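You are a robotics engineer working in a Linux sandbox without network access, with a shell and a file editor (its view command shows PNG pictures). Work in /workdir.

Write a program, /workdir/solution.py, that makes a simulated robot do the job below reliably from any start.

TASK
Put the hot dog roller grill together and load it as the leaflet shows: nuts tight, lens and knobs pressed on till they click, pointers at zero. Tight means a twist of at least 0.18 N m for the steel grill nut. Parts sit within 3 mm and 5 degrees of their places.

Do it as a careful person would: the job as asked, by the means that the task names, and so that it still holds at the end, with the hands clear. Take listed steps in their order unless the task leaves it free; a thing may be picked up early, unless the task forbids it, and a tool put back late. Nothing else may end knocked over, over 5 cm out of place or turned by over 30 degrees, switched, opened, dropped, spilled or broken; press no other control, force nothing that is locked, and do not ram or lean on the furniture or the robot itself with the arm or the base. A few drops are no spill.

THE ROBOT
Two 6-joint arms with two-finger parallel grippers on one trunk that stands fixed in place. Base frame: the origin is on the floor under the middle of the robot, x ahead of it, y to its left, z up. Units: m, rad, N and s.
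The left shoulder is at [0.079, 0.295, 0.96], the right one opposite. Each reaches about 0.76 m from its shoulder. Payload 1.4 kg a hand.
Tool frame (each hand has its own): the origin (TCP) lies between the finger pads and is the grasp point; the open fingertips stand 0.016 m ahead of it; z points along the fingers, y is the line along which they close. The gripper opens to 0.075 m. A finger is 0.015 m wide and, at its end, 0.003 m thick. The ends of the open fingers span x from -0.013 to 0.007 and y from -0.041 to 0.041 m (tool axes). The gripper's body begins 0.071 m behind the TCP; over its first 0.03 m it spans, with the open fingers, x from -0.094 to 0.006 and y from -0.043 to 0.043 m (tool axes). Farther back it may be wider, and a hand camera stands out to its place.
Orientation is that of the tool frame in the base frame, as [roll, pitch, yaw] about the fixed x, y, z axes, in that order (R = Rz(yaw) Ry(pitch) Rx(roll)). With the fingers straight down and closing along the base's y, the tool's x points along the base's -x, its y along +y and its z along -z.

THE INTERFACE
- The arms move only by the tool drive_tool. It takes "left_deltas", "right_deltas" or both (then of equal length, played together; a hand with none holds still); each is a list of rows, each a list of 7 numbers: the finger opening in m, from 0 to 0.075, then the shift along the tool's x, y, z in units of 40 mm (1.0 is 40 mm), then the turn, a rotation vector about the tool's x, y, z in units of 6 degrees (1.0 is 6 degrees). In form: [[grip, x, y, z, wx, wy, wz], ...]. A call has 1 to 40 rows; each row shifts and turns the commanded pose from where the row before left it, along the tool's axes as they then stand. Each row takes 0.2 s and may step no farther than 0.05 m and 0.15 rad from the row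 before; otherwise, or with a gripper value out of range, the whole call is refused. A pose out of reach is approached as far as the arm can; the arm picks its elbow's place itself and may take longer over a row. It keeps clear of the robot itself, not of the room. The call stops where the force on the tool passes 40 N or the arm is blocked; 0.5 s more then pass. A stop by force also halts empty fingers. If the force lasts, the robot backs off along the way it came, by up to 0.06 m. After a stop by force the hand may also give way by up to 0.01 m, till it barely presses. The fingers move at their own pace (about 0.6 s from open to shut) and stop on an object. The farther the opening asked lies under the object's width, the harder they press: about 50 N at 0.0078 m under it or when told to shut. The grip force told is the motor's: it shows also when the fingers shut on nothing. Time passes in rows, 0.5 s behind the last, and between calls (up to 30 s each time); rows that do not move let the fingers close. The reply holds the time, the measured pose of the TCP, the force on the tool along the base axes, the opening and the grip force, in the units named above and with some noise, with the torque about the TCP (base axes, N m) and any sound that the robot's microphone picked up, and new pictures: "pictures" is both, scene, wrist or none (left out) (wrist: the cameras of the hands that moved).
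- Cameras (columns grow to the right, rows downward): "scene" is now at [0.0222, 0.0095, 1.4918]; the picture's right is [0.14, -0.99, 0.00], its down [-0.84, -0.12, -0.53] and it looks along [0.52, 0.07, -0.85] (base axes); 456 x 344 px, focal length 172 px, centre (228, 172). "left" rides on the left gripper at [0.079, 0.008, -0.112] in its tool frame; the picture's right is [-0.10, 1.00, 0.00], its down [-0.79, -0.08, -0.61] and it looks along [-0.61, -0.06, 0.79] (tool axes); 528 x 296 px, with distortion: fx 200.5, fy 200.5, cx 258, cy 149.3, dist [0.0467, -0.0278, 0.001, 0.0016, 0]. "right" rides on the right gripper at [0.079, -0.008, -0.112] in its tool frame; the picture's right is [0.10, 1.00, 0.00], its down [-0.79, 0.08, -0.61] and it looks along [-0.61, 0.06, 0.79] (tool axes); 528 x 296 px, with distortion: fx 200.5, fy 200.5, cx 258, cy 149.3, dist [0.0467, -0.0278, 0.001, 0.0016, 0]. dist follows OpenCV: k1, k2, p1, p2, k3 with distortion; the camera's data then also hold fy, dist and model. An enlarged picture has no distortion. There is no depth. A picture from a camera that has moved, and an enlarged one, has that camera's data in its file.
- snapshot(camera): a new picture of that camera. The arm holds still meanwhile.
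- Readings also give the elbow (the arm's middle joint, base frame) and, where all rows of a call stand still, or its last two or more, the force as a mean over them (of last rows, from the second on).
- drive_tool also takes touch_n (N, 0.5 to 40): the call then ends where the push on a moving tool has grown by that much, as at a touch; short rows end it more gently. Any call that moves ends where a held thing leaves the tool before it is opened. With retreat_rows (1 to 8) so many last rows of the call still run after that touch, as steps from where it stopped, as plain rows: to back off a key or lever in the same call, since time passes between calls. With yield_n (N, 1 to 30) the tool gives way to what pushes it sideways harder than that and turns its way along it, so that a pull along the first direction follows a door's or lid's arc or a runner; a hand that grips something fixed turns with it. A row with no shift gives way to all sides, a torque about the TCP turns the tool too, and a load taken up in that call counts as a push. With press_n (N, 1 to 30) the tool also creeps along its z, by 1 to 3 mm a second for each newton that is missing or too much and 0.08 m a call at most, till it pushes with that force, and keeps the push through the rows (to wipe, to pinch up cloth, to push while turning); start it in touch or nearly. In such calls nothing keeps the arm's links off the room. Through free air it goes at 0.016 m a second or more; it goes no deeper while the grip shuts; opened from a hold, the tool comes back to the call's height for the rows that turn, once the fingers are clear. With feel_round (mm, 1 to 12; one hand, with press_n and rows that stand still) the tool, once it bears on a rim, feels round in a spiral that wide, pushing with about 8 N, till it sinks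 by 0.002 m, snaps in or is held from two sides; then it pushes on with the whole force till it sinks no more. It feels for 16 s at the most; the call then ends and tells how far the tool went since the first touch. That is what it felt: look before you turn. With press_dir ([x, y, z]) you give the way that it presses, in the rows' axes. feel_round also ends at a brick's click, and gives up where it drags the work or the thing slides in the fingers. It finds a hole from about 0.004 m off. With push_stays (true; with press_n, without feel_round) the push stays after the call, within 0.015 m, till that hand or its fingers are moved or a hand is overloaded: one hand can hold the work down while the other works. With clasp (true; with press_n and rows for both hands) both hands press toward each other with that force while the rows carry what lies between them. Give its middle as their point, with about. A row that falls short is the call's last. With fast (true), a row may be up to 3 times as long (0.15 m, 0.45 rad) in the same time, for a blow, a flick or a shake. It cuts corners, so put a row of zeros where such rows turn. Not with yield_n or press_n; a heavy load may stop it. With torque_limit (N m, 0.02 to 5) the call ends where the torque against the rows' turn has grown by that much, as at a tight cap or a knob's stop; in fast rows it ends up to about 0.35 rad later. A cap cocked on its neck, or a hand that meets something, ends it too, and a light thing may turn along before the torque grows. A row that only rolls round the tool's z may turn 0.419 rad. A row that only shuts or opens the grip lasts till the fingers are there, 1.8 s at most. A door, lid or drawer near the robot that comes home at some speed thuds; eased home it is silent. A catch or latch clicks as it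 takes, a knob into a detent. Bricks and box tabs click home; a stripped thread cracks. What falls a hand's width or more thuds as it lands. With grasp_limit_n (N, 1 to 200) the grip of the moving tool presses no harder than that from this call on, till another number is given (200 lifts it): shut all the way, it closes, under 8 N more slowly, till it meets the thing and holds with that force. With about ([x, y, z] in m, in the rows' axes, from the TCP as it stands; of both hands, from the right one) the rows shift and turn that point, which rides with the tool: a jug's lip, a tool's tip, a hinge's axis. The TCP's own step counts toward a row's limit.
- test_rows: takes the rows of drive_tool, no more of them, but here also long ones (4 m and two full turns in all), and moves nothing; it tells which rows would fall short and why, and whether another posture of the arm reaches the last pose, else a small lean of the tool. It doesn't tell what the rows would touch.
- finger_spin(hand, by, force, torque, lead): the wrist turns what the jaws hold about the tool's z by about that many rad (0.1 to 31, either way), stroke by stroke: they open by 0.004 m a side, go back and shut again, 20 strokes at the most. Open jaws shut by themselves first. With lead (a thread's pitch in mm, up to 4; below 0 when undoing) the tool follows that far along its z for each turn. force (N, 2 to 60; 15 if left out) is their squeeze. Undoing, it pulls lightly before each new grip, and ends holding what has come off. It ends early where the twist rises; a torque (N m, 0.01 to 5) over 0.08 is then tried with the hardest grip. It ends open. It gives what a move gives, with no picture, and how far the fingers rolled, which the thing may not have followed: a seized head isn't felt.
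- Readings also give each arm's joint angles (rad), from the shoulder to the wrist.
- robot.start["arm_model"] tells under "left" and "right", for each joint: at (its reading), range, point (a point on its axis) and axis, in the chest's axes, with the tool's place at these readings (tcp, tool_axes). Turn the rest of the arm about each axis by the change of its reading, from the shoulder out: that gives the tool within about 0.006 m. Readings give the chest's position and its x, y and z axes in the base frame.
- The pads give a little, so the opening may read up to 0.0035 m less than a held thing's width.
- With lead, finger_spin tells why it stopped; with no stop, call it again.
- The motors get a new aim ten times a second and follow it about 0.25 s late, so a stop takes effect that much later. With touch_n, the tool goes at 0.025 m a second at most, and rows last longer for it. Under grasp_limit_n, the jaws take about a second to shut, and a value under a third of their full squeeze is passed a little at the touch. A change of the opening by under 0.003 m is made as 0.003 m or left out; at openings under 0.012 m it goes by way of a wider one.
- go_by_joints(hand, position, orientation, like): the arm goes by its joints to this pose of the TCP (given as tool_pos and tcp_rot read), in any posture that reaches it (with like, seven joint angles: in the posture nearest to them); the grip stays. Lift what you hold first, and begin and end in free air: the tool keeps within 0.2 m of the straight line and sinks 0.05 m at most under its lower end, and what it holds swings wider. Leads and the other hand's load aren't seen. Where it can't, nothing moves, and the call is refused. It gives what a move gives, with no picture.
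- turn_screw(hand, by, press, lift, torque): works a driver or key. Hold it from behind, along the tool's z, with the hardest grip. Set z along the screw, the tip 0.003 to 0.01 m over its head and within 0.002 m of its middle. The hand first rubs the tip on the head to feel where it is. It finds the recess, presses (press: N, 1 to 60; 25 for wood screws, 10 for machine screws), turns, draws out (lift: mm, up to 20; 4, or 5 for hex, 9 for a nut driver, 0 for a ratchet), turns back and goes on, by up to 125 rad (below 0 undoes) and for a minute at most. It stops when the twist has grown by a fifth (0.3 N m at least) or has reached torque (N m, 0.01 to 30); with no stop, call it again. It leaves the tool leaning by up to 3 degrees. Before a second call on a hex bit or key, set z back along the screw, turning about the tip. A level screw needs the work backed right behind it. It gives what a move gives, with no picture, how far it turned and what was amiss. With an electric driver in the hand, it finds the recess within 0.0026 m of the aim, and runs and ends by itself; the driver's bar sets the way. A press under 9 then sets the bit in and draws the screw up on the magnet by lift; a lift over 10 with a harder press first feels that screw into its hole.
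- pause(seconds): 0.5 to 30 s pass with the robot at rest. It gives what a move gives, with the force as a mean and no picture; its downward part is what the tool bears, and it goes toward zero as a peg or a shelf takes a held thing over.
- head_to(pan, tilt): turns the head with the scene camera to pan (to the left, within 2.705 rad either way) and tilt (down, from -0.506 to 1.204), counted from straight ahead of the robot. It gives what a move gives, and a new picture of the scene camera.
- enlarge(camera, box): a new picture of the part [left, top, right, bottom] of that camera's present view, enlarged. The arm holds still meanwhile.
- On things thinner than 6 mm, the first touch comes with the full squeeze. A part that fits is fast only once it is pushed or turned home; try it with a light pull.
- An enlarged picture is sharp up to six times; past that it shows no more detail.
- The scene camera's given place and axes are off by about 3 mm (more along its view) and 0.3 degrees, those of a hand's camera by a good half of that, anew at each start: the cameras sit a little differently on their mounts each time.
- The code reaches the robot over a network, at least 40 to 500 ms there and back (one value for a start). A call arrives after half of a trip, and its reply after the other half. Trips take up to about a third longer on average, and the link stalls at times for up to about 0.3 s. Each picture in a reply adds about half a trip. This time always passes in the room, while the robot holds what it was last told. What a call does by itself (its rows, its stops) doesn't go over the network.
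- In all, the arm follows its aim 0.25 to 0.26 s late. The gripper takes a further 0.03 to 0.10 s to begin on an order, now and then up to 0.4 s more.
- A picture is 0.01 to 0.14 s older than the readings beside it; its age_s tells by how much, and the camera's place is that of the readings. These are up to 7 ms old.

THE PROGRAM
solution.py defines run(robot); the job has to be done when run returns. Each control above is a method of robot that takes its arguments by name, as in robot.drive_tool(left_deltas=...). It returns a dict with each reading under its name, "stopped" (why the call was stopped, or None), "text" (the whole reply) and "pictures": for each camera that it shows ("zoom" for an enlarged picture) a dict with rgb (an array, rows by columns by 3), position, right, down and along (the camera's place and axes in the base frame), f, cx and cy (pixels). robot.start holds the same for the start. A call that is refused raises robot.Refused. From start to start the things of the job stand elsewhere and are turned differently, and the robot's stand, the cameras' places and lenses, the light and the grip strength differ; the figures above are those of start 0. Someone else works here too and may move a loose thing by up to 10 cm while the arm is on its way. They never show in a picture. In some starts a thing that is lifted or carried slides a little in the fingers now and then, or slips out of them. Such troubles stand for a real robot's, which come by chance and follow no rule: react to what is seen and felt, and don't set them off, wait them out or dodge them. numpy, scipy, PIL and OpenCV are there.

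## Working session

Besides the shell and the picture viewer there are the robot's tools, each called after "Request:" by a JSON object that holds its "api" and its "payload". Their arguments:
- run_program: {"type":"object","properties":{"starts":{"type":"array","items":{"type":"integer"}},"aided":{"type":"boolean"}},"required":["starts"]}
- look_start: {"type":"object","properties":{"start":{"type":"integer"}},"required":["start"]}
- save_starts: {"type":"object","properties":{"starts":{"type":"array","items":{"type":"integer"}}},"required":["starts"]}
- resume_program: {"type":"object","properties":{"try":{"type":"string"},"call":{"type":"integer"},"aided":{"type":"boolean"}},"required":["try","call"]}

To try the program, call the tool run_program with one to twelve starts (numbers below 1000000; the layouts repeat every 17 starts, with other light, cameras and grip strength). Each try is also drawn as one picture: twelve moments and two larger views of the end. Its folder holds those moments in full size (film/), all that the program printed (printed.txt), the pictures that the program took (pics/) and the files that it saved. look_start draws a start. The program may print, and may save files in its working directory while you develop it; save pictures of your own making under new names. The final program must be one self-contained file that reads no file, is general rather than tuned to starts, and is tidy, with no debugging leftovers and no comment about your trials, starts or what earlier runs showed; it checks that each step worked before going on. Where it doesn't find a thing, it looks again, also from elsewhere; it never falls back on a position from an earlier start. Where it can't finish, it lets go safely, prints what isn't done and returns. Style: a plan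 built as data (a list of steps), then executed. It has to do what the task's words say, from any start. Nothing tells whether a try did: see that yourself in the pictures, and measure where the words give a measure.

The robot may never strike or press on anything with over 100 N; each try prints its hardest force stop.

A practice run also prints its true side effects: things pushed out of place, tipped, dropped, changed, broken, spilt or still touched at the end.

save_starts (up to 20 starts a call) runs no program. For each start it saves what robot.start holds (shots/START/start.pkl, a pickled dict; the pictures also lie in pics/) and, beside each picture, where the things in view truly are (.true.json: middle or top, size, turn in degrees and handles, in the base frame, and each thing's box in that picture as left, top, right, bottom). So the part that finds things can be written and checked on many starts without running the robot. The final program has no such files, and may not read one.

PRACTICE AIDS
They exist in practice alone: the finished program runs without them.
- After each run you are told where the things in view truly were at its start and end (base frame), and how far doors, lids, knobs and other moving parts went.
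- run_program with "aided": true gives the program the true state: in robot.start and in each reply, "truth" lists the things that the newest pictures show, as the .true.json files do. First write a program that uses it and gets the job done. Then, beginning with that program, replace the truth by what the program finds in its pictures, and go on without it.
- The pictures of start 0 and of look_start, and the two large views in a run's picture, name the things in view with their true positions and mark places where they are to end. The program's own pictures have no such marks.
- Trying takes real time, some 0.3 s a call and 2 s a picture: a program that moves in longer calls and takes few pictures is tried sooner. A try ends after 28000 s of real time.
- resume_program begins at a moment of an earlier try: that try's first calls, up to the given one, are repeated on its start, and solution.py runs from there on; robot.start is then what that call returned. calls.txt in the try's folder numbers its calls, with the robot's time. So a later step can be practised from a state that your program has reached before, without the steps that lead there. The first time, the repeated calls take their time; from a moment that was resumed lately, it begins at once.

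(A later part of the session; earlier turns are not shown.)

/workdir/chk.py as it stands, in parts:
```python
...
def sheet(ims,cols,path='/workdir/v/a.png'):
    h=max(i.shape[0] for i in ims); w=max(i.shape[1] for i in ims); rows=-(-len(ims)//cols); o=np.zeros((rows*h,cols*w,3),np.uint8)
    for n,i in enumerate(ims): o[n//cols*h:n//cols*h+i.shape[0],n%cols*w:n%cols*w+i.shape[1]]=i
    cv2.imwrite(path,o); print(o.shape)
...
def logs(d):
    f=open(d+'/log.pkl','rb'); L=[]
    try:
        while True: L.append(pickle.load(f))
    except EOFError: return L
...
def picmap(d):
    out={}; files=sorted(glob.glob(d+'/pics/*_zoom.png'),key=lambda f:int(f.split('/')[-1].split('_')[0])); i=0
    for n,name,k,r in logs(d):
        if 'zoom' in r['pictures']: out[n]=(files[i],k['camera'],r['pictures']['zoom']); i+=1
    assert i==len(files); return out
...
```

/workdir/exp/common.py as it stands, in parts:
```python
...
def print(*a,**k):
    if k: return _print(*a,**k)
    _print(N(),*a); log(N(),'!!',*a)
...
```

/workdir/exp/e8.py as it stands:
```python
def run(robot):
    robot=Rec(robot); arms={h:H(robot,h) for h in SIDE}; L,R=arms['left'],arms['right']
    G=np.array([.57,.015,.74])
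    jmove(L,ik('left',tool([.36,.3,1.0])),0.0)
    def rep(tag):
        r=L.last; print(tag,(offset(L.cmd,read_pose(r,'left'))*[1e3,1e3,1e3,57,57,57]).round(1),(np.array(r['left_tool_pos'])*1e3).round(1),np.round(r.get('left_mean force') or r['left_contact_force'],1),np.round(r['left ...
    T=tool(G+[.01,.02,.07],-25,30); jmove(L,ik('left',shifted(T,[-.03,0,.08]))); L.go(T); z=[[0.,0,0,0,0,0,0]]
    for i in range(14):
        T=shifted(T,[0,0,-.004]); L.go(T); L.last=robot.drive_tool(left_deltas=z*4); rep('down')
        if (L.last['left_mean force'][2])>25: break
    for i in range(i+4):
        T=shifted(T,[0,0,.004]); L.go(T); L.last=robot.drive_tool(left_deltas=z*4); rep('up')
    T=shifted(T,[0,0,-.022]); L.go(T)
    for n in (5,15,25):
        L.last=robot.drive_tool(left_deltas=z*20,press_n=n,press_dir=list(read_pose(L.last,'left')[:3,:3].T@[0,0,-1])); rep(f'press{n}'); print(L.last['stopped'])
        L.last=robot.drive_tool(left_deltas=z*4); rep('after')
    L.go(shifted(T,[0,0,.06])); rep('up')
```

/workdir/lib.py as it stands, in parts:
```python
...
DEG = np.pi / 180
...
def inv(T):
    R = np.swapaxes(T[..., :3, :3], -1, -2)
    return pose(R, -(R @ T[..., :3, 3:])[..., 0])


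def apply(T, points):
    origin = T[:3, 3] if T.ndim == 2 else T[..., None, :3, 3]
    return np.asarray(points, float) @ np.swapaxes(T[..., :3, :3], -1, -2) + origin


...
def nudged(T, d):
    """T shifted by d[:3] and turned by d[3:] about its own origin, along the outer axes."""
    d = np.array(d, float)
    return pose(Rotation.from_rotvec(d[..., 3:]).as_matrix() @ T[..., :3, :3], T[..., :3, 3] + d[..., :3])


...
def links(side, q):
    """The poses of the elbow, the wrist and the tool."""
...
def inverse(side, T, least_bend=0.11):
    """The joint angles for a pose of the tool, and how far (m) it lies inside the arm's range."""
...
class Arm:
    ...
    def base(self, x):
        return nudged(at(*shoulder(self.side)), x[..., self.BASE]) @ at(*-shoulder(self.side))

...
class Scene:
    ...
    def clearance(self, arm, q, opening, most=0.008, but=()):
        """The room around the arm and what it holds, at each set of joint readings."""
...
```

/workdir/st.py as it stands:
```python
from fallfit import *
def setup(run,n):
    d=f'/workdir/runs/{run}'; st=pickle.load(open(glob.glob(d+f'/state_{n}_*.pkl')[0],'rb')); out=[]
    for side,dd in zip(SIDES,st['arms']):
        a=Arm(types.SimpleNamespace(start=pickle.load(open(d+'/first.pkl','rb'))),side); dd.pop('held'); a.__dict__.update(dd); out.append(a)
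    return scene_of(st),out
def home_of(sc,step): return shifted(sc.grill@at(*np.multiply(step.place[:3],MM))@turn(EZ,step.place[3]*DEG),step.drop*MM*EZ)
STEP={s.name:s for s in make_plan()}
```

```bash
cd /workdir; cat tr.sh; W=190 sh tr.sh 036_start87 225 365 xxx | head -150
```

```text
# usage: tr.sh RUN_START from to [extra exclude]
grep -v "${4:-  mv\| swing\|  rest\|jaws}" runs/$1/trace.txt | awk -v a=$2 -v b=$3 '{n=substr($1,2)+0} n>=a && n<=b' | grep -v "^#[0-9]* ==  *[a-z]" | cut -c1-${W:-150}
#225 SEE l grill ok share 0.82 n 289 off [-0.0 -0.1 -0.3 0.0 -0.0 0.1] sd [0.12 0.16 0.22 0.09 0.07 0.05] tool [0.0 0.1 0.3 -0.0 0.0 -0.0] 0.1s
#226   mv l way [-1 1 -2] miss [0.9 0.2 2.7 -0.1 -0.6 -0.2] lead [-1 1 -0] F [0.1 0.5 -0.9] M [0.00 0.01 0.00] w 21.0
#227   mv l way [1 0 3] miss [0.0 0.1 0.1 0.3 0.1 0.3] lead [-0 1 1] F [0.1 -0.7 -1.7] M [0.01 -0.02 0.04] w 21.0
#228   mv l way [0 0 -10] miss [-1.5 -0.1 -5.4 0.2 0.8 0.3] lead [-0 1 1] F [0.9 0.3 -0.9] M [0.05 0.04 0.04] w 21.0 push [0.0 0.0 0.0]
#229   mv l way [-2 -0 -7] miss [1.1 -0.1 -1.9 0.2 0.3 0.3] lead [-0 1 1] F [0.0 -0.5 -0.9] M [0.00 0.03 0.01] w 21.0 push [-0.0 -0.0 -1.2]
#230   mv l way [1 -0 -7] miss [-0.1 -0.0 -2.6 0.3 0.5 0.3] lead [-0 1 1] F [-1.6 0.0 -1.3] M [0.01 0.01 0.08] w 21.0 push [-0.0 -0.0 -1.2]
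#231   mv l way [-0 -0 -6] miss [-0.3 0.1 -2.2 0.4 0.4 0.3] lead [-0 1 1] F [1.4 0.2 -1.1] M [0.03 0.01 0.02] w 21.0 push [-0.0 -0.0 -1.2]
#232   mv l way [-0 0 -2] miss [-0.2 0.1 -2.0 0.4 0.4 0.3] lead [-0 1 1] F [0.0 -0.9 2.3] M [0.07 0.03 0.04] w 21.0 push [-0.0 -0.0 -2.4]
#233   mv l way [-0 0 -2] miss [-0.1 0.1 -1.9 0.4 0.4 0.3] lead [-0 1 1] F [0.2 1.0 3.4] M [0.00 0.01 0.00] w 21.0 push [-0.0 -0.0 -3.6]
#234   mv l way [-0 0 -2] miss [-0.1 0.4 -2.0 0.5 0.5 0.3] lead [-0 1 1] F [0.6 -0.1 3.4] M [0.10 0.11 0.04] w 21.0 push [-0.0 -0.0 -4.8]
#234 << lower True [-3.8 -0.4 78.2] yaw -90.3
#236  jaws l 27.0 -> 27.0 f 0 moved [0.0 0.0 0.1 0.0 -0.0 -0.0] F [-0.3 -0.1 0.5]
#237   mv l way [-2 -2 35] miss [1.2 0.9 4.2 0.1 -0.5 -0.0] lead [0 0 0] F [0.3 -0.1 -0.5] M [0.00 -0.05 0.00] w 27.0
#238 SEE l grill ok share 0.79 n 346 off [0.1 -0.1 0.2 0.0 -0.0 -0.0] sd [0.10 0.18 0.23 0.09 0.06 0.05] tool [-0.1 0.1 -0.2 -0.0 0.0 0.0] 0.1s
#239 OVER share 0.71 n 579 off [0.1 0.1 -0.2 0.1 -0.0 0.0]
#239 << check roller share 0.65 n 217 off [0.7 -0.2 0.5 0.1 0.1 -0.0] sd [0.15 0.14 0.26 3.53 3.55 0.11] [-3.1 -0.6 76.5] yaw -90.0
#239 == STEP roller 5 t 413 cpu 81
#239 >> pick roller left cost 3.3 hold [-24 0 9] tilt 0 lean 0 [-60.1 399.6 19.6] yaw 0.1
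#239 >> take_hold roller left
#240  swing l q [-68 20 121 43 92 -24] miss [-1.3 -0.1 -2.0 -0.5 0.3 0.2] t 420
#241 SEE l roller ok share 0.72 n 136 off [-2.0 1.6 0.7 0.1 0.2 0.5] sd [0.15 0.15 0.54 0.33 0.39 0.10] tool [0.5 -0.5 -0.6 -0.2 -0.1 -0.0] 0.3s
#243   mv l way [-4 1 -27] miss [-2.3 1.6 -1.8 0.2 0.3 0.6] lead [0 0 0] F [-0.1 -1.5 -0.3] M [-0.02 0.04 -0.02] w 36.0
#244   mv l way [-2 2 -22] miss [-0.8 -1.2 -0.5 -0.0 0.3 -0.1] lead [-2 1 -1] F [0.3 0.1 0.2] M [0.03 0.01 0.03] w 36.0
#245  jaws l 0.0 -> 21.0 f 50 moved [-0.9 0.5 -0.1 0.2 0.3 0.0] F [-0.7 0.1 2.0]
#246   mv l way [0 -0 35] miss [-0.3 2.8 2.4 0.5 0.0 -0.1] lead [0 0 0] F [0.5 1.2 -1.5] M [-0.02 0.03 0.01] w 21.0
#247 SEE l roller ok share 0.49 n 106 off [0.5 0.2 0.7 1.6 -1.6 0.0] sd [0.30 0.21 1.45 1.20 1.22 0.21] tool [0.0 -0.0 0.0 -0.0 -0.0 -0.0] 0.3s
#248  swing l q [3 33 89 60 97 -43] miss [0.9 2.8 2.2 0.6 -0.4 -0.1] t 434
#249 SEE l roller ok share 0.59 n 105 off [-0.5 0.7 0.9 -0.5 -0.8 -0.0] sd [0.17 0.18 1.39 1.20 1.16 0.15] tool [0.0 0.0 0.0 0.0 -0.0 0.0] 0.3s
#250 SEE l grill ok share 0.77 n 206 off [-0.7 0.6 -0.3 0.1 0.1 0.1] sd [0.16 0.21 0.30 0.13 0.07 0.07] tool [0.4 -0.4 0.2 -0.1 -0.1 -0.1] 0.1s
#251   mv l way [0 1 -15] miss [-1.7 0.8 -2.1 0.3 0.5 -0.1] lead [0 0 0] F [0.7 0.3 0.1] M [0.02 0.03 -0.06] w 21.0
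#252   mv l way [-2 1 -8] miss [1.1 -0.2 -0.2 0.0 -0.4 0.1] lead [-1 1 -2] F [0.8 0.3 -0.7] M [0.02 0.03 0.01] w 21.0
#253 SEE l roller ok share 0.51 n 104 off [-0.0 -0.0 1.1 -0.2 -0.3 -0.0] sd [0.16 0.14 1.45 1.16 1.14 0.12] tool [0.0 0.0 0.0 0.0 -0.0 -0.0] 0.3s
#254 SEE l grill ok share 0.74 n 233 off [-0.2 -0.2 -0.2 -0.0 0.0 -0.0] sd [0.15 0.18 0.24 0.12 0.07 0.06] tool [0.1 0.1 0.2 0.0 -0.0 0.0] 0.1s
#255   mv l way [1 -0 -3] miss [1.2 -0.3 -0.4 -0.1 -0.3 0.0] lead [-1 1 -2] F [0.1 1.0 -0.8] M [0.00 0.07 -0.02] w 21.0
#256   mv l way [1 -0 -0] miss [1.2 -0.1 -0.2 -0.0 -0.4 0.1] lead [-1 0 -2] F [-0.2 -0.2 -1.9] M [0.04 0.03 0.01] w 21.0
#257   mv l way [1 -0 -0] miss [0.4 -0.1 0.3 -0.2 -0.1 -0.1] lead [0 0 -2] F [0.9 -0.1 -1.2] M [0.01 0.04 0.00] w 21.0
#258   mv l way [0 -0 -10] miss [-1.3 0.3 -1.0 -0.2 0.2 -0.0] lead [0 0 -2] F [-0.2 -0.2 -0.2] M [0.02 0.05 -0.03] w 21.0 push [0.0 0.0 0.0]
#259   mv l way [-1 0 -7] miss [-1.1 0.4 -3.8 -0.1 0.3 0.0] lead [-0 0 -2] F [-0.8 0.3 1.1] M [-0.18 -0.14 -0.07] w 21.0 push [-0.0 -0.0 -0.0]
#260   mv l way [-1 0 -7] miss [-0.9 0.3 -4.4 -0.2 0.6 0.0] lead [-1 1 -2] F [-0.1 -0.7 0.5] M [-0.16 -0.14 -0.05] w 21.0 push [-0.0 -0.0 -0.0]
#261   mv l way [-1 0 -5] miss [-0.9 0.3 -2.7 -0.2 0.6 0.0] lead [-1 1 -2] F [-1.1 0.4 0.4] M [-0.16 -0.15 -0.06] w 21.0 push [-0.0 -0.0 -1.2]
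#262   mv l way [-1 0 -3] miss [-1.6 1.4 -0.7 0.2 0.8 -0.0] lead [-1 1 -2] F [-0.6 0.0 2.3] M [-0.11 -0.13 -0.02] w 21.0 push [-0.0 -0.0 -2.4]
#262 << lower True [-33.3 -2.2 77.0] yaw -90.0
#264  jaws l 27.0 -> 27.0 f 0 moved [-0.3 0.3 -0.0 0.1 0.1 -0.0] F [-0.9 0.0 0.0]
#265   mv l way [-3 -3 35] miss [2.4 -0.1 3.9 -0.0 -0.5 -0.1] lead [0 0 0] F [0.1 0.7 -1.5] M [0.00 -0.03 -0.05] w 27.0
#266 SEE l grill ok share 0.71 n 252 off [-0.5 0.6 0.2 0.1 0.0 0.1] sd [0.13 0.19 0.28 0.12 0.07 0.06] tool [0.4 -0.4 -0.2 -0.1 -0.1 -0.1] 0.5s
#267 OVER share 0.68 n 472 off [0.4 0.1 -0.5 0.1 -0.1 -0.1]
#267 << check roller share 0.63 n 209 off [0.3 -0.6 1.1 -0.0 -0.0 -0.2] sd [0.19 0.17 0.33 3.51 3.57 0.16] [-33.7 -0.7 77.1] yaw -90.2
#267 == STEP left axle cover t 453 cpu 84
#267 >> pick axle cover left cost 3.0 hold [-8 0 21] tilt 25 lean 0 [219.6 374.7 0.1] yaw 43.5
#267 >> take_hold axle cover left
#269  REALIGN l False False [35.8 -5.6 -17.5 0.2 -4.7 -1.7] -> [36.3 -6.1 -16.0 0.2 -4.7 -1.7] 1.0s
#269 !! left axle cover: the left arm doesn't get where it should
#269 >> recover axle cover
#271  jaws l 72.0 -> 72.1 f 0 moved [-0.0 0.0 0.3 -0.0 0.0 0.0] F [-2.4 -1.0 0.1]
#274   rest l 2 q3 47 moved [0.6 0.6 4.2]
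#274   mv l way [4 0 35] miss [6.7 2.8 -0.8 0.9 -1.0 -0.2] lead [0 0 0] F [-1.9 -2.2 1.2] M [0.05 -0.17 -0.06] w 72.0
#276  REALIGN l True False [-1.7 -1.2 0.7 -0.2 -0.0 -0.2] -> [-0.6 -0.9 0.7 0.1 -0.2 -0.1] 1.0s
#276  swing l q [-57 -17 114 80 90 0] miss [-0.6 -0.9 0.7 0.1 -0.2 -0.1] t 476
#277 OVER share 0.70 n 707 off [-0.1 0.2 0.1 0.2 -0.0 0.1]
#277 >> find_again axle cover [219.6 374.7 0.1] yaw 43.5
#278  swing l q [-35 -29 75 35 90 -0] miss [0.0 -2.9 4.5 0.2 -0.7 -0.6] t 481
#279 << sight axle cover [219.7 374.5 0.1] yaw 43.7
#279 >> pick axle cover left cost 3.0 hold [-9 0 21] tilt 30 lean 0 [219.7 374.5 0.1] yaw 43.7
#279 >> take_hold axle cover left
#280 STOPPED stopped in row 25 (left hand): the force on the tool passed its limit at 40 N (the readings are from after the stop); the commanded pose is now the measured one
#280 !! left axle cover: stopped in row 25 (left hand): the force on the tool passed its limit at 40 N (the readings are from after the stop); the commanded pose is now the measured one
#280 >> recover None
#282  jaws l 72.1 -> 72.0 f 0 moved [-0.1 0.0 0.1 0.0 0.0 -0.0] F [-1.0 0.4 0.5]
#283   mv l way [3 0 35] miss [2.7 2.8 3.5 0.9 -0.0 0.6] lead [0 0 0] F [-2.5 -0.8 -1.2] M [0.07 0.04 -0.05] w 72.0
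#285  REALIGN l True False [-0.6 -6.1 5.5 -1.0 2.5 0.8] -> [0.2 0.5 0.4 0.3 0.3 -0.1] 1.0s
#285  swing l q [-58 -17 115 80 89 -0] miss [0.2 0.5 0.4 0.3 0.3 -0.1] t 498
#286 OVER share 0.69 n 709 off [-0.0 0.2 0.0 0.2 -0.0 0.1]
#286 >> find_again axle cover [219.7 374.5 0.1] yaw 43.7
#287  swing l q [-35 -29 75 34 90 -1] miss [0.5 -3.4 3.8 -0.1 -0.8 -0.8] t 503
#288 << sight axle cover [222.4 382.7 0.0] yaw 40.1
#288 >> pick axle cover left cost 3.0 hold [-9 0 21] tilt 30 lean 0 [222.4 382.7 0.0] yaw 40.1
#288 >> take_hold axle cover left
#290  REALIGN l False False [32.6 -12.8 -56.6 -3.6 -4.8 -2.0] -> [34.2 -13.9 -53.1 -3.7 -5.2 -2.2] 1.0s
#290 !! left axle cover: the left arm doesn't get where it should
#290 >> recover axle cover
#292  jaws l 72.0 -> 72.1 f 0 moved [0.1 -0.0 -0.3 -0.1 0.0 0.1] F [-0.8 0.3 0.6]
#293   mv l way [4 -0 35] miss [5.7 1.9 7.4 1.3 -0.9 -0.3] lead [0 0 0] F [-1.3 -1.5 -0.4] M [0.07 -0.06 -0.04] w 72.1
#295  REALIGN l True False [-1.7 -2.4 -0.7 -0.3 -0.1 -0.2] -> [-0.9 -1.3 -0.5 -0.3 -0.1 -0.2] 1.0s
#295  swing l q [-57 -17 114 80 90 0] miss [-0.9 -1.3 -0.5 -0.3 -0.1 -0.2] t 522
#296 OVER share 0.67 n 709 off [-0.0 0.2 0.1 0.2 -0.0 0.1]
#296 >> find_again axle cover [222.4 382.7 0.0] yaw 40.1
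#297  swing l q [-34 -29 75 35 91 -1] miss [-0.6 -1.8 3.8 -0.2 -1.0 -0.5] t 526
#298 << sight axle cover [226.7 401.3 0.1] yaw 28.1
#298 >> pick axle cover left cost 3.0 hold [-9 0 21] tilt 30 lean 0 [226.7 401.3 0.1] yaw 28.1
#298 >> take_hold axle cover left
#299 STOPPED stopped in row 23 (left hand): the force on the tool passed its limit at 40 N (the readings are from after the stop); the commanded pose is now the measured one
#299 !! left axle cover: stopped in row 23 (left hand): the force on the tool passed its limit at 40 N (the readings are from after the stop); the commanded pose is now the measured one
#299 >> recover None
#301  REALIGN l True False [-1.3 -1.5 0.3 -0.6 0.4 -0.1] -> [-0.6 -0.7 -0.1 -0.4 0.2 -0.1] 1.0s
#301  swing l q [-57 -17 115 80 90 0] miss [-0.6 -0.7 -0.1 -0.4 0.2 -0.1] t 538
#302 OVER share 0.67 n 708 off [-0.1 0.2 0.2 0.2 -0.0 0.1]
#302 >> find_again axle cover [226.7 401.3 0.1] yaw 28.1
#303  swing l q [-34 -29 75 34 91 -0] miss [-1.6 -1.5 2.8 0.1 -0.5 -0.3] t 543
#304 << sight axle cover [226.2 408.1 0.1] yaw 19.9
#304 >> pick axle cover left cost 3.0 hold [-16 0 21] tilt 25 lean 0 [226.2 408.1 0.1] yaw 19.9
#304 >> take_hold axle cover left
#305 STOPPED stopped in row 24 (left hand): the force on the tool passed its limit at 40 N (the readings are from after the stop); the commanded pose is now the measured one
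#305 !! left axle cover: stopped in row 24 (left hand): the force on the tool passed its limit at 40 N (the readings are from after the stop); the commanded pose is now the measured one
#305 >> recover axle cover
#307  REALIGN l True False [-6.7 -2.2 4.6 -1.4 1.0 -0.3] -> [-0.5 0.5 0.5 0.0 0.1 0.3] 0.9s
#307  swing l q [-57 -17 115 80 90 -0] miss [-0.5 0.5 0.5 0.0 0.1 0.3] t 556
#308 OVER share 0.71 n 709 off [-0.1 0.2 0.1 0.2 -0.0 0.1]
#308 >> find_again axle cover [226.2 408.1 0.1] yaw 19.9
#309  swing l q [-34 -28 74 35 90 -1] miss [-2.5 -2.2 2.4 -0.1 -0.8 -0.3] t 561
#310 << sight axle cover [227.6 405.8 0.1] yaw 23.8
#310 >> pick axle cover left cost 3.0 hold [-9 0 21] tilt 30 lean 0 [227.6 405.8 0.1] yaw 23.8
#310 >> take_hold axle cover left
#311 STOPPED stopped in row 24 (left hand): the force on the tool passed its limit at 40 N (the readings are from after the stop); the commanded pose is now the measured one
#311 !! left axle cover: stopped in row 24 (left hand): the force on the tool passed its limit at 40 N (the readings are from after the stop); the commanded pose is now the measured one
#311 >> recover None
#313  REALIGN l True False [-3.4 0.1 1.4 -0.2 -0.2 -0.6] -> [-0.2 -0.2 0.9 -0.0 -0.4 -0.3] 1.0s
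#313  swing l q [-57 -17 115 80 90 1] miss [-0.2 -0.2 0.9 -0.0 -0.4 -0.3] t 573
#314 OVER share 0.70 n 709 off [-0.1 0.2 0.1 0.2 -0.0 0.1]
#314 >> find_again axle cover [227.6 405.8 0.1] yaw 23.8
#315  swing l q [-35 -29 75 35 90 -1] miss [-0.1 -3.9 5.5 0.1 -1.1 -0.7] t 578
#316 << sight axle cover [227.4 406.3 0.1] yaw 23.3
#316 >> pick axle cover left cost 3.0 hold [-9 0 21] tilt 30 lean 0 [227.4 406.3 0.1] yaw 23.3
#316 >> take_hold axle cover left
#317 STOPPED stopped in row 22 (left hand): the force on the tool passed its limit at 40 N (the readings are from after the stop); the commanded pose is now the measured one
#317 !! left axle cover: stopped in row 22 (left hand): the force on the tool passed its limit at 40 N (the readings are from after the stop); the commanded pose is now the measured one
#317 >> recover axle cover
#319  REALIGN l True False [-2.3 -3.3 3.1 -0.2 0.2 0.2] -> [-0.7 0.3 1.5 0.2 -0.2 0.3] 1.0s
#319  swing l q [-57 -17 115 80 90 0] miss [-0.7 0.3 1.5 0.2 -0.2 0.3] t 590
#320 OVER share 0.70 n 708 off [-0.1 0.2 0.1 0.2 -0.0 0.1]
#320 >> find_again axle cover [227.4 406.3 0.1] yaw 23.3
#321  swing l q [-35 -29 75 34 90 -0] miss [-0.7 -2.6 4.7 0.2 -0.7 -0.4] t 595
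#322 << sight axle cover none
#322 >> pull axle cover left cost -0.1 tilt 40 push 0 [189.4 237.9 0.1] yaw -9.9 way [-21 18 -0] to [188.4 245.3 0.1] yaw -21.2
#323  swing l q [-53 33 115 2 70 29] miss [-0.6 -2.0 -2.6 -0.6 -0.2 -0.3] t 631
#324 SEE l cover FAIL share 0.60 n 223 off [1.7 1.4 0.4 0.0 0.1 -0.2] sd [0.27 0.24 0.37 0.21 0.21 0.08] tool [0.0 0.0 0.0 0.0 0.0 0.0] 0.4s
#324 !! left axle cover: the axle cover isn't where it was
#324 >> recover None
#326  jaws l 0.0 -> 0.0 f 29 moved [0.0 0.0 0.0 0.0 0.0 0.0] F [-1.0 0.2 -0.2]
#327   mv l way [-18 7 29] miss [-0.6 2.0 4.4 0.2 -0.4 0.0] lead [0 0 0] F [0.0 0.6 -0.7] M [0.01 -0.02 0.01] w 0.0
#328 OVER share 0.71 n 709 off [-0.0 0.2 0.0 0.2 -0.1 0.1]
#328 >> find_again axle cover [189.4 237.9 0.1] yaw -9.9
#329  swing l q [-34 -28 74 34 90 -0] miss [-2.2 -2.0 -0.1 0.1 -0.1 -0.2] t 642
#330 << sight axle cover none
#330 !! GAVE UP left axle cover it went wrong too often
#330 == STEP right axle cover t 642 cpu 129
#338 << sight axle cover none
#339  swing l q [-7 -6 107 77 92 3] miss [-3.3 0.6 -2.9 0.2 0.9 -0.1] t 655
#340 << sight axle cover none
#341  swing l q [-24 21 80 70 92 2] miss [2.1 2.7 -1.0 0.1 -0.2 0.2] t 658
#342 << sight axle cover none
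```

View /workdir/runs/036_start87/film.png

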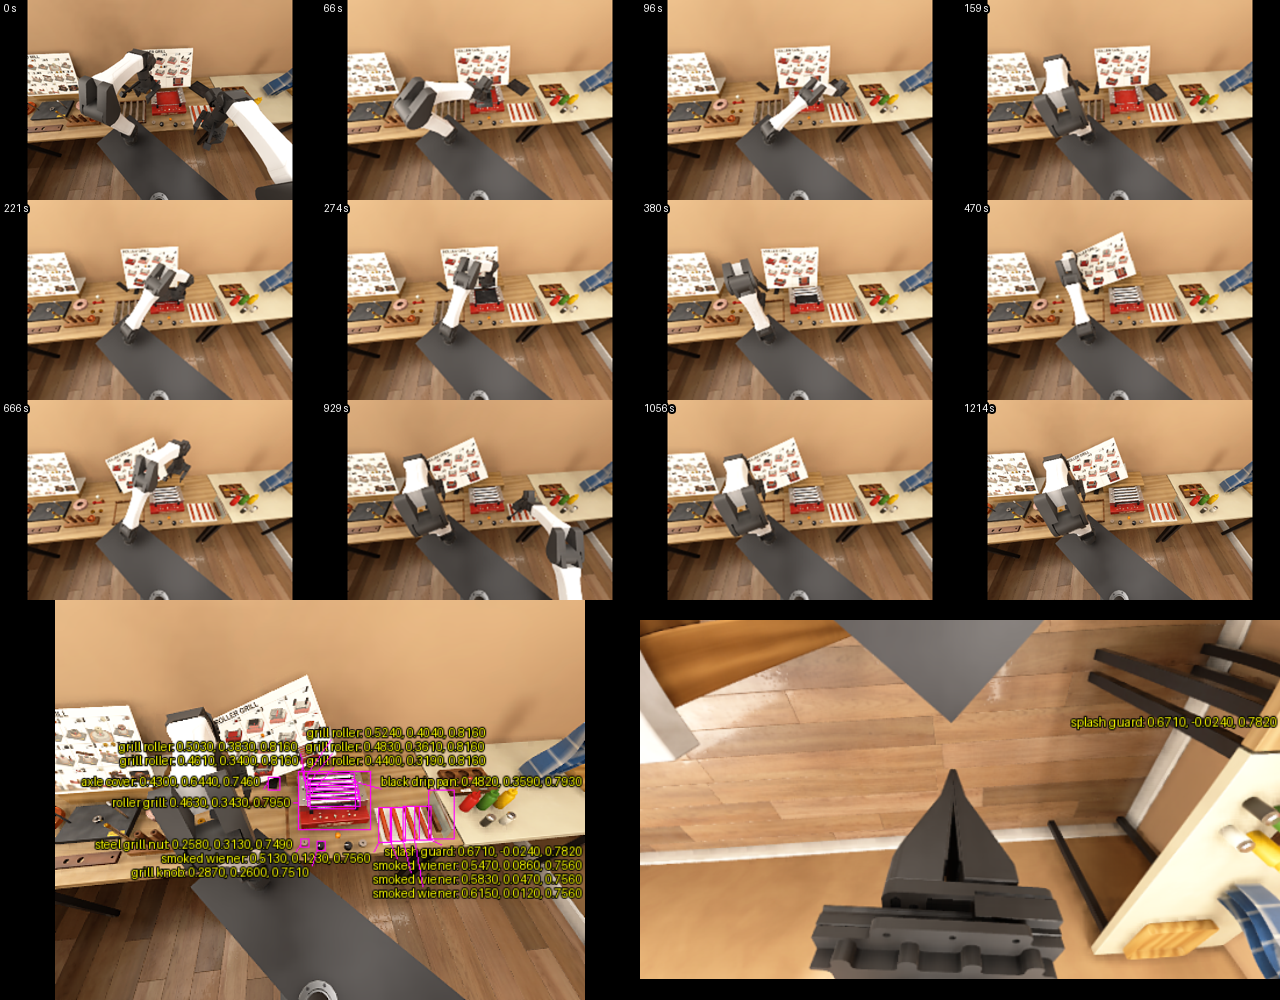

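```bash
cd /workdir; grep -n "def leaflet_shape" -A14 src/c_kit.py; sed -n '/the hand (mm/,$p' src/c_kit.py; cat src/e_kinematics.py | sed -n 1,90p; sed -n '/^268/,/^270/p' runs/036_start87/calls.txt | cut -c1-300
```

```text
108:def leaflet_shape():
109-    """The leaflet on its plinth, and the wall behind it."""
110-    s = Shape().line((0, -210, 76), (0, 210, 76), (153, 210, 335), (153, -210, 335), (0, -210, 76))
111-    s.prism([(0, -210, 76), (153, -210, 335), (190, -210, 335), (190, -210, 76)], (0, 420, 0), False)
112-    return s.box((0, 190), (-189, 189), (0, 76), False).box((190, 240), (-900, 900), (0, 600), False)
113-
114-
115-def neighbours_shape():
116-    """The room left to whatever stands beside the work, in the leaflet's frame."""
117-    return Shape().box((-370, 190), (520, 900), (0, 110), False).box((-370, 190), (-900, -510), (0, 170), False)
118-
119-
120-def rack_shape():
121-    """The piece of the rack under one roller, in the roller's frame."""
122-    s = Shape().box((-89, 89), (-25, 25), (-20, -14), False)
# ---------------------------------------------------------------- the hand (mm, in the tool frame)

TIP_Z = 16
FINGER_CUTS = [(TIP_Z, -6.5, 3.0), (5, -15, 4.6), (-5, -23, 6.2), (-20, -37, 11), (-40, -58, 19), (-56, -94, 23),
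               (-72, -94, 25)]  # height, back edge, thickness


def hand_shape(opening):
    s, half = Shape(), opening / MM / 2
    for j, piece in itertools.product(SIGNS, zip(FINGER_CUTS, FINGER_CUTS[1:])):
        s.solid([(x, j * (half + y), z) for z, back, thick in piece for x in (back, 7) for y in (0, thick)])
    return s.box((-94, 7), (-43, 43), (-88, -68), False).drum((-43.7, 0, -88), (-43.7, 0, -200), 30)


def finger_outlines(opening):
    """The outlines of the fingers as the hand's camera sees them."""
    s, half = Shape(), opening / MM / 2
    outer = [(7, 17.3, -35), (7, 10.85, -20), (7, 5.9, -5), (7, 4.5, 5), (7, 2.5, TIP_Z)]
    inner = [(7, 0, TIP_Z), (-4.6, 0, TIP_Z), (-11.8, 0, 8), (-18.4, 0, 0), (-24.6, 0, -10), (-35.1, 0, -25)]
    for j in SIGNS:
        s.line(*[(x, j * (half + y), z) for x, y, z in outer + inner])
    return s


def finger_points(opening):
    """Points all over the lower part of the fingers."""
    heights, backs, thicks = np.array(FINGER_CUTS[::-1], float).T
    z, u, v, j = grid((16, 13, 10, 7, 3, -1, -6, -12, -19, -27, -36), np.linspace(0, 1, 5), (0, 1), SIGNS)
    x = 7 + u * (np.interp(z, heights, backs) - 7)
    return np.c_[x, j * (opening / MM / 2 + v * np.interp(z, heights, thicks)), z] * MM


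def body_points(opening):
    """Points on the rest of the hand: the roots of the fingers, the body, the camera and the wrist."""
    root = opening / MM / 2 + 22
    parts = [grid(np.linspace(-70, 7, 6), np.linspace(-root, root, 5), [-48]),
             grid(np.linspace(-94, 7, 7), np.linspace(-1, 1, 7) * max(45, root), (-66, -100)),
             grid((20, 40, 60), (-15, 15), [-105]), grid((70, 94), (-22, 0, 22), (-99, -128)),
             grid((-78, -44, -10), (-34, 0, 34), (-130, -165, -200))]
    return np.concatenate([np.c_[tuple(p)] for p in parts]) * MM


# ---------------------------------------------------------------- kinematics of the arms

SIDES = {"left": 1, "right": -1}
SHOULDER = np.array([0.06, 0.3, 0.96])
HUB, UPPER_ARM, FOREARM, WRIST, PALM, ASIDE, ELBOW_ZERO = 0.02, 0.264, 0.2523, 0.074, 0.1664, 0.0437, 0.2404
JOINT_MIN = np.array([-1.5, -1.535, 0.035, -1.535, 0.035, -2.059])
JOINT_MAX = np.array([1.9, 2.059, 3.054, 1.535, 3.106, 2.059])
JOINT_STIFFNESS = np.array([80, 80, 80, 10, 10, 10.0])
PARKED = np.array([-1.0, -0.3, 2.0, 1.4, 1.57, 0])
RAISED = np.array([-0.6, -0.5, 1.3, 0.6, 1.57, 0])
READY = np.array([0, 0.0, 1.75, 0.95, 1.57, 0])
CHEST = Shape().box((-90, 90), (-385, 385), (860, 895), False)
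FINGERS_DOWN = turn(EY, np.pi)


def shoulder(side):
    return SHOULDER * (1, SIDES[side], 1)


def links(side, q):
    """The poses of the elbow, the wrist and the tool."""
    s, q = SIDES[side], np.moveaxis(np.asarray(q, float), -1, 0)
    elbow = at(*shoulder(side)) @ turn(EZ, -s * q[0]) @ at(x=HUB) @ turn(EY, q[1]) @ at(z=UPPER_ARM)
    wrist = elbow @ turn(EY, q[2] - ELBOW_ZERO) @ at(z=FOREARM) @ turn(EY, q[3] + ELBOW_ZERO)
    tool = wrist @ at(z=WRIST) @ turn(EX, s * (np.pi / 2 - q[4])) @ turn(EZ, -s * q[5]) @ at(ASIDE, 0, PALM)
    return elbow, wrist, tool


def forward(side, q):
    return links(side, q)[2]


def inverse(side, T, least_bend=0.11):
    """The joint angles for a pose of the tool, and how far (m) it lies inside the arm's range."""
    s, R = SIDES[side], T[..., :3, :3]
    w = T[..., :3, 3] - R @ (ASIDE, 0, PALM) - shoulder(side)
    swing = np.arctan2(w[..., 1], w[..., 0])
    local = turn(EZ, -swing) @ pose(R)
    pitch = np.arctan2(local[..., 0, 2], local[..., 2, 2]) % (2 * np.pi)
    lean = -np.arcsin(np.clip(local[..., 1, 2], -1, 1))
    roll = heading(turn(EX, -lean) @ turn(EY, -pitch) @ local)
    out, up = norm(w[..., :2]) - HUB - WRIST * np.sin(pitch), w[..., 2] - WRIST * np.cos(pitch)
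    span = np.hypot(out, up)
    bend = np.arccos(np.clip((span ** 2 - UPPER_ARM ** 2 - FOREARM ** 2) / (2 * UPPER_ARM * FOREARM), -1, 1))
    bend = np.maximum(bend, least_bend)
    upper = np.arctan2(out, up) - np.arctan2(FOREARM * np.sin(bend), UPPER_ARM + FOREARM * np.cos(bend))
    q = np.stack([-s * swing, upper, bend + ELBOW_ZERO, pitch - upper - bend - ELBOW_ZERO, np.pi / 2 - s * lean,
                  -s * roll], axis=-1)
    to_limits = np.minimum(q - JOINT_MIN, JOINT_MAX - q).min(axis=-1)
    return q, np.minimum(UPPER_ARM + FOREARM - span, 0.1 * to_limits)


def off_body(side, q):
    """Whether the hand and its camera keep far enough from the robot's own body."""
    points = apply(forward(side, q), [(0.079, 0, -0.112), (0, 0, 0)])
    gaps = norm((np.abs(points[..., :2]) - (0.09, 0.385)).clip(0))
    return (gaps > np.interp(points[..., 2], (0.86, 0.89), (0.105, 0.065))).all(axis=-1)


def jacobian(side, q):
    return offset(forward(side, q), forward(side, q + 1e-6 * np.eye(6))).T / 1e-6


def pinch(point, yaw, tilt, depth):
    """Poses of the tool with its fingers level on both sides of a point and their lowest corner depth below it.

    The fingers point down and, by tilt, toward yaw; the camera is on the other side. In mm and degrees.
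    """
    tilt = np.asarray(tilt) * DEG
    reach = TIP_Z - (depth - 7 * np.abs(np.sin(tilt))) / np.cos(tilt)
    return (at(*[np.asarray(c) * MM for c in point]) @ turn(EZ, np.asarray(yaw) * DEG) @ FINGERS_DOWN
            @ turn(EY, -tilt) @ at(z=-reach * MM))


def arm_shape(side, q, opening=0.075):
    """The bulk of an arm, in the base frame."""
    elbow, wrist, tool = links(side, q)
    joints = np.array([shoulder(side) - 0.03 * EZ, shoulder(side), elbow[:3, 3], wrist[:3, 3],
                       apply(tool, (-ASIDE, 0, -0.14))]) / MM
    s = Shape().add(hand_shape(opening).drum((0, 0, -115), (100, 0, -115), 30), tool)
    for a, b in zip(joints, joints[1:]):
        s.drum(a - 25 * unit(b - a), b + 25 * unit(b - a), 50)
    return s


268 462.8 s drive_tool
269 463.8 s go_by_joints
270 465.3 s drive_tool
```

```bash
cd /workdir; cat > t1.py <<'E'
from st import *
sc,arms=setup('036_start87',267); a=arms[0]; d='/workdir/runs/036_start87'
L=logs(d)
for n in (267,268,269):
    m,name,k,r=[x for x in L if x[0]==n][0]; print(n,name,r.get('stopped'),r.get('text','')[:400])
m,name,k,r=[x for x in L if x[0]==268][0]
T=a.aim; print('leaflet',rel(np.eye(4),sc.leaflet),'grill',rel(np.eye(4),sc.grill))
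for row in k['left_deltas']:
    T=T@nudged(np.eye(4),np.array(row[1:])*np.repeat((0.04,6*DEG),3)); q=inverse('left',T)[0]
    el,wr,tool=(a.base(a.x)@X for X in links('left',q+a.x[a.JOINTS])); Li=inv(sc.leaflet)
    print(np.round(q/DEG), 'tool',np.round(apply(Li,tool[:3,3])*1e3),'wrist',np.round(apply(Li,wr[:3,3])*1e3),'elbow',np.round(apply(Li,el[:3,3])*1e3),'clear %.0f'%(sc.clearance(a,q[None],row[0],0.06)[0]*1e3))
E
python3 t1.py; ls runs/036_start87/film runs/036_start87/pics | head -30
```

```text
267 enlarge None 6.00 times; it has an f, cx and cy of its own
268 drive_tool None t: 462.8
left_tool_pos: [0.3243, 0.7444, 0.8197]
left_tcp_rot: [2.974, 0.382, -1.632]
left_contact_force: [-9.3, -1.1, 3.0]
left_moment: [-0.24, -0.65, -0.06]
left_gripper_width: 0.0713
left_gripper_force: 0.0
left_joint angles: [-0.969, 1.021, 0.0, 0.941, 0.934, 1.909, 0.532]
left_elbow: [0.199, 0.5018, 1.098]
right_tool_pos: [0.145, -0.4335, 0.9979]
right_tcp_rot: [-3.138, 0.042, 2.145]
right_co
269 go_by_joints None t: 463.8
left_tool_pos: [0.3238, 0.7449, 0.8182]
left_tcp_rot: [2.974, 0.382, -1.632]
left_contact_force: [-8.1, -0.8, 3.4]
left_moment: [-0.12, -0.54, -0.1]
left_gripper_width: 0.0714
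left_gripper_force: 0.1
left_joint angles: [-0.97, 1.026, 0.0, 0.937, 0.932, 1.909, 0.531]
left_elbow: [0.1989, 0.5029, 1.097]
right_tool_pos: [0.145, -0.4335, 0.9979]
right_tcp_rot: [-3.138, 0.042, 2.145]
right_con
leaflet [545.55 429.58 740.32  -0.06  -0.1   44.41] grill [463.52 347.   740.     0.     0.    44.78]
[  3.  32.  91.  59.  97. -42.] tool [-156.   16.  130.] wrist [-178.  -28.  369.] elbow [-339.  149.  447.] clear 32
[  3.  27.  92.  58.  96. -42.] tool [-156.   15.  150.] wrist [-185.  -16.  390.] elbow [-350.  163.  457.] clear 52
[  0.  27.  92.  58.  96. -38.] tool [-145.   28.  155.] wrist [-172.   -0.  395.] elbow [-347.  170.  459.] clear 52
[ -3.  26.  92.  57.  96. -34.] tool [-134.   42.  160.] wrist [-160.   16.  400.] elbow [-344.  178.  460.] clear 48
[ -6.  25.  92.  57.  96. -30.] tool [-124.   56.  165.] wrist [-149.   33.  406.] elbow [-342.  186.  462.] clear 44
[ -9.  24.  92.  57.  96. -26.] tool [-115.   70.  169.] wrist [-139.   51.  411.] elbow [-341.  193.  463.] clear 48
[-12.  23.  92.  57.  95. -22.] tool [-106.   85.  174.] wrist [-131.   69.  417.] elbow [-340.  201.  465.] clear 53
[-15.  22.  92.  56.  95. -18.] tool [-97. 100. 180.] wrist [-123.   87.  422.] elbow [-340.  208.  466.] clear 48
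[-18.  22.  92.  56.  95. -14.] tool [-89. 115. 185.] wrist [-116.  106.  427.] elbow [-340.  216.  468.] clear 53
[-21.  21.  92.  56.  95. -10.] tool [-82. 130. 190.] wrist [-111.  125.  432.] elbow [-340.  223.  469.] clear 59
[-24.  20.  92.  56.  95.  -6.] tool [-75. 146. 195.] wrist [-107.  144.  437.] elbow [-342.  230.  470.] clear 60
[-27.  19.  92.  55.  95.  -2.] tool [-68. 162. 201.] wrist [-103.  164.  443.] elbow [-343.  237.  472.] clear 60
[-30.  18.  91.  55.  94.   2.] tool [-62. 179. 206.] wrist [-101.  183.  448.] elbow [-345.  243.  473.] clear 60
[-33.  17.  91.  55.  94.   6.] tool [-57. 196. 212.] wrist [-101.  202.  453.] elbow [-347.  249.  474.] clear 60
[-37.  17.  91.  55.  94.  10.] tool [-52. 213. 218.] wrist [-101.  222.  458.] elbow [-350.  255.  475.] clear 60
[-40.  16.  91.  54.  94.  14.] tool [-48. 231. 224.] wrist [-102.  241.  463.] elbow [-353.  261.  476.] clear 60
[-43.  15.  91.  54.  94.  19.] tool [-45. 249. 231.] wrist [-105.  259.  467.] elbow [-357.  266.  477.] clear 60
[-46.  14.  91.  54.  94.  23.] tool [-42. 267. 237.] wrist [-108.  278.  472.] elbow [-361.  271.  478.] clear 60
[-49.  13.  91.  54.  93.  27.] tool [-40. 286. 244.] wrist [-113.  296.  477.] elbow [-365.  275.  479.] clear 60
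[-52.  12.  91.  53.  93.  31.] tool [-39. 305. 251.] wrist [-119.  314.  482.] elbow [-369.  279.  480.] clear 60
[-53.  17.  87.  53.  94.  32.] tool [-22. 318. 242.] wrist [-101.  322.  474.] elbow [-350.  283.  475.] clear 60
[-53.  23.  82.  52.  96.  32.] tool [  1. 327. 223.] wrist [-73. 327. 456.] elbow [-322.  288.  464.] clear 60
[-53.  30.  77.  52.  98.  32.] tool [ 23. 335. 202.] wrist [-47. 331. 436.] elbow [-296.  292.  451.] clear 60
[-53.  36.  72.  51. 100.  32.] tool [ 42. 343. 178.] wrist [-23. 334. 413.] elbow [-271.  295.  434.] clear 59
[-53.  43.  68.  51. 101.  32.] tool [ 59. 350. 152.] wrist [ -1. 337. 389.] elbow [-249.  299.  416.] clear 46
[-53.  49.  63.  50. 103.  32.] tool [ 74. 357. 124.] wrist [ 17. 340. 362.] elbow [-230.  302.  395.] clear 30
[-53.  55.  58.  50. 104.  32.] tool [ 85. 363.  96.] wrist [ 33. 342. 334.] elbow [-213.  304.  373.] clear 16
[-53.  59.  55.  49. 105.  32.] tool [ 92. 367.  76.] wrist [ 43. 344. 314.] elbow [-203.  306.  358.] clear 9
[-53.  61.  53.  49. 106.  32.] tool [ 94. 369.  66.] wrist [ 47. 344. 304.] elbow [-198.  306.  350.] clear 5
runs/036_start87/film:
00_0s.png
01_66s.png
02_96s.png
03_159s.png
04_221s.png
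05_274s.png
06_380s.png
07_470s.png
08_666s.png
09_929s.png
10_1056s.png
11_1214s.png

runs/036_start87/pics:
000_left.json
000_left.png
000_right.json
000_right.png
000_scene.json
000_scene.png
004_scene.json
004_scene.png
005_zoom.json
005_zoom.png
006_scene.json
006_scene.png
007_zoom.json
007_zoom.png
008_zoom.json
```

```bash
cd /workdir; cat > t1.py <<'E'
from st import *
d='/workdir/runs/036_start87'; M=picmap(d); ims=[]
for n in [n for n in sorted(M) if 205<=n<=280 and (M[n][1]=='scene' or n in(250,254,266))]+[324]:
    im=cv2.imread(M[n][0]); cv2.putText(im,f'{n} {M[n][1]}',(4,20),0,.7,(0,255,0),2); ims.append(im)
for f in ('06_380s','07_470s'): ims.append(cv2.resize(cv2.imread(d+f'/film/{f}.png'),(456,344)))
sheet(ims,4)
E
python3 t1.py
```

```text
(1376, 2112, 3)
```

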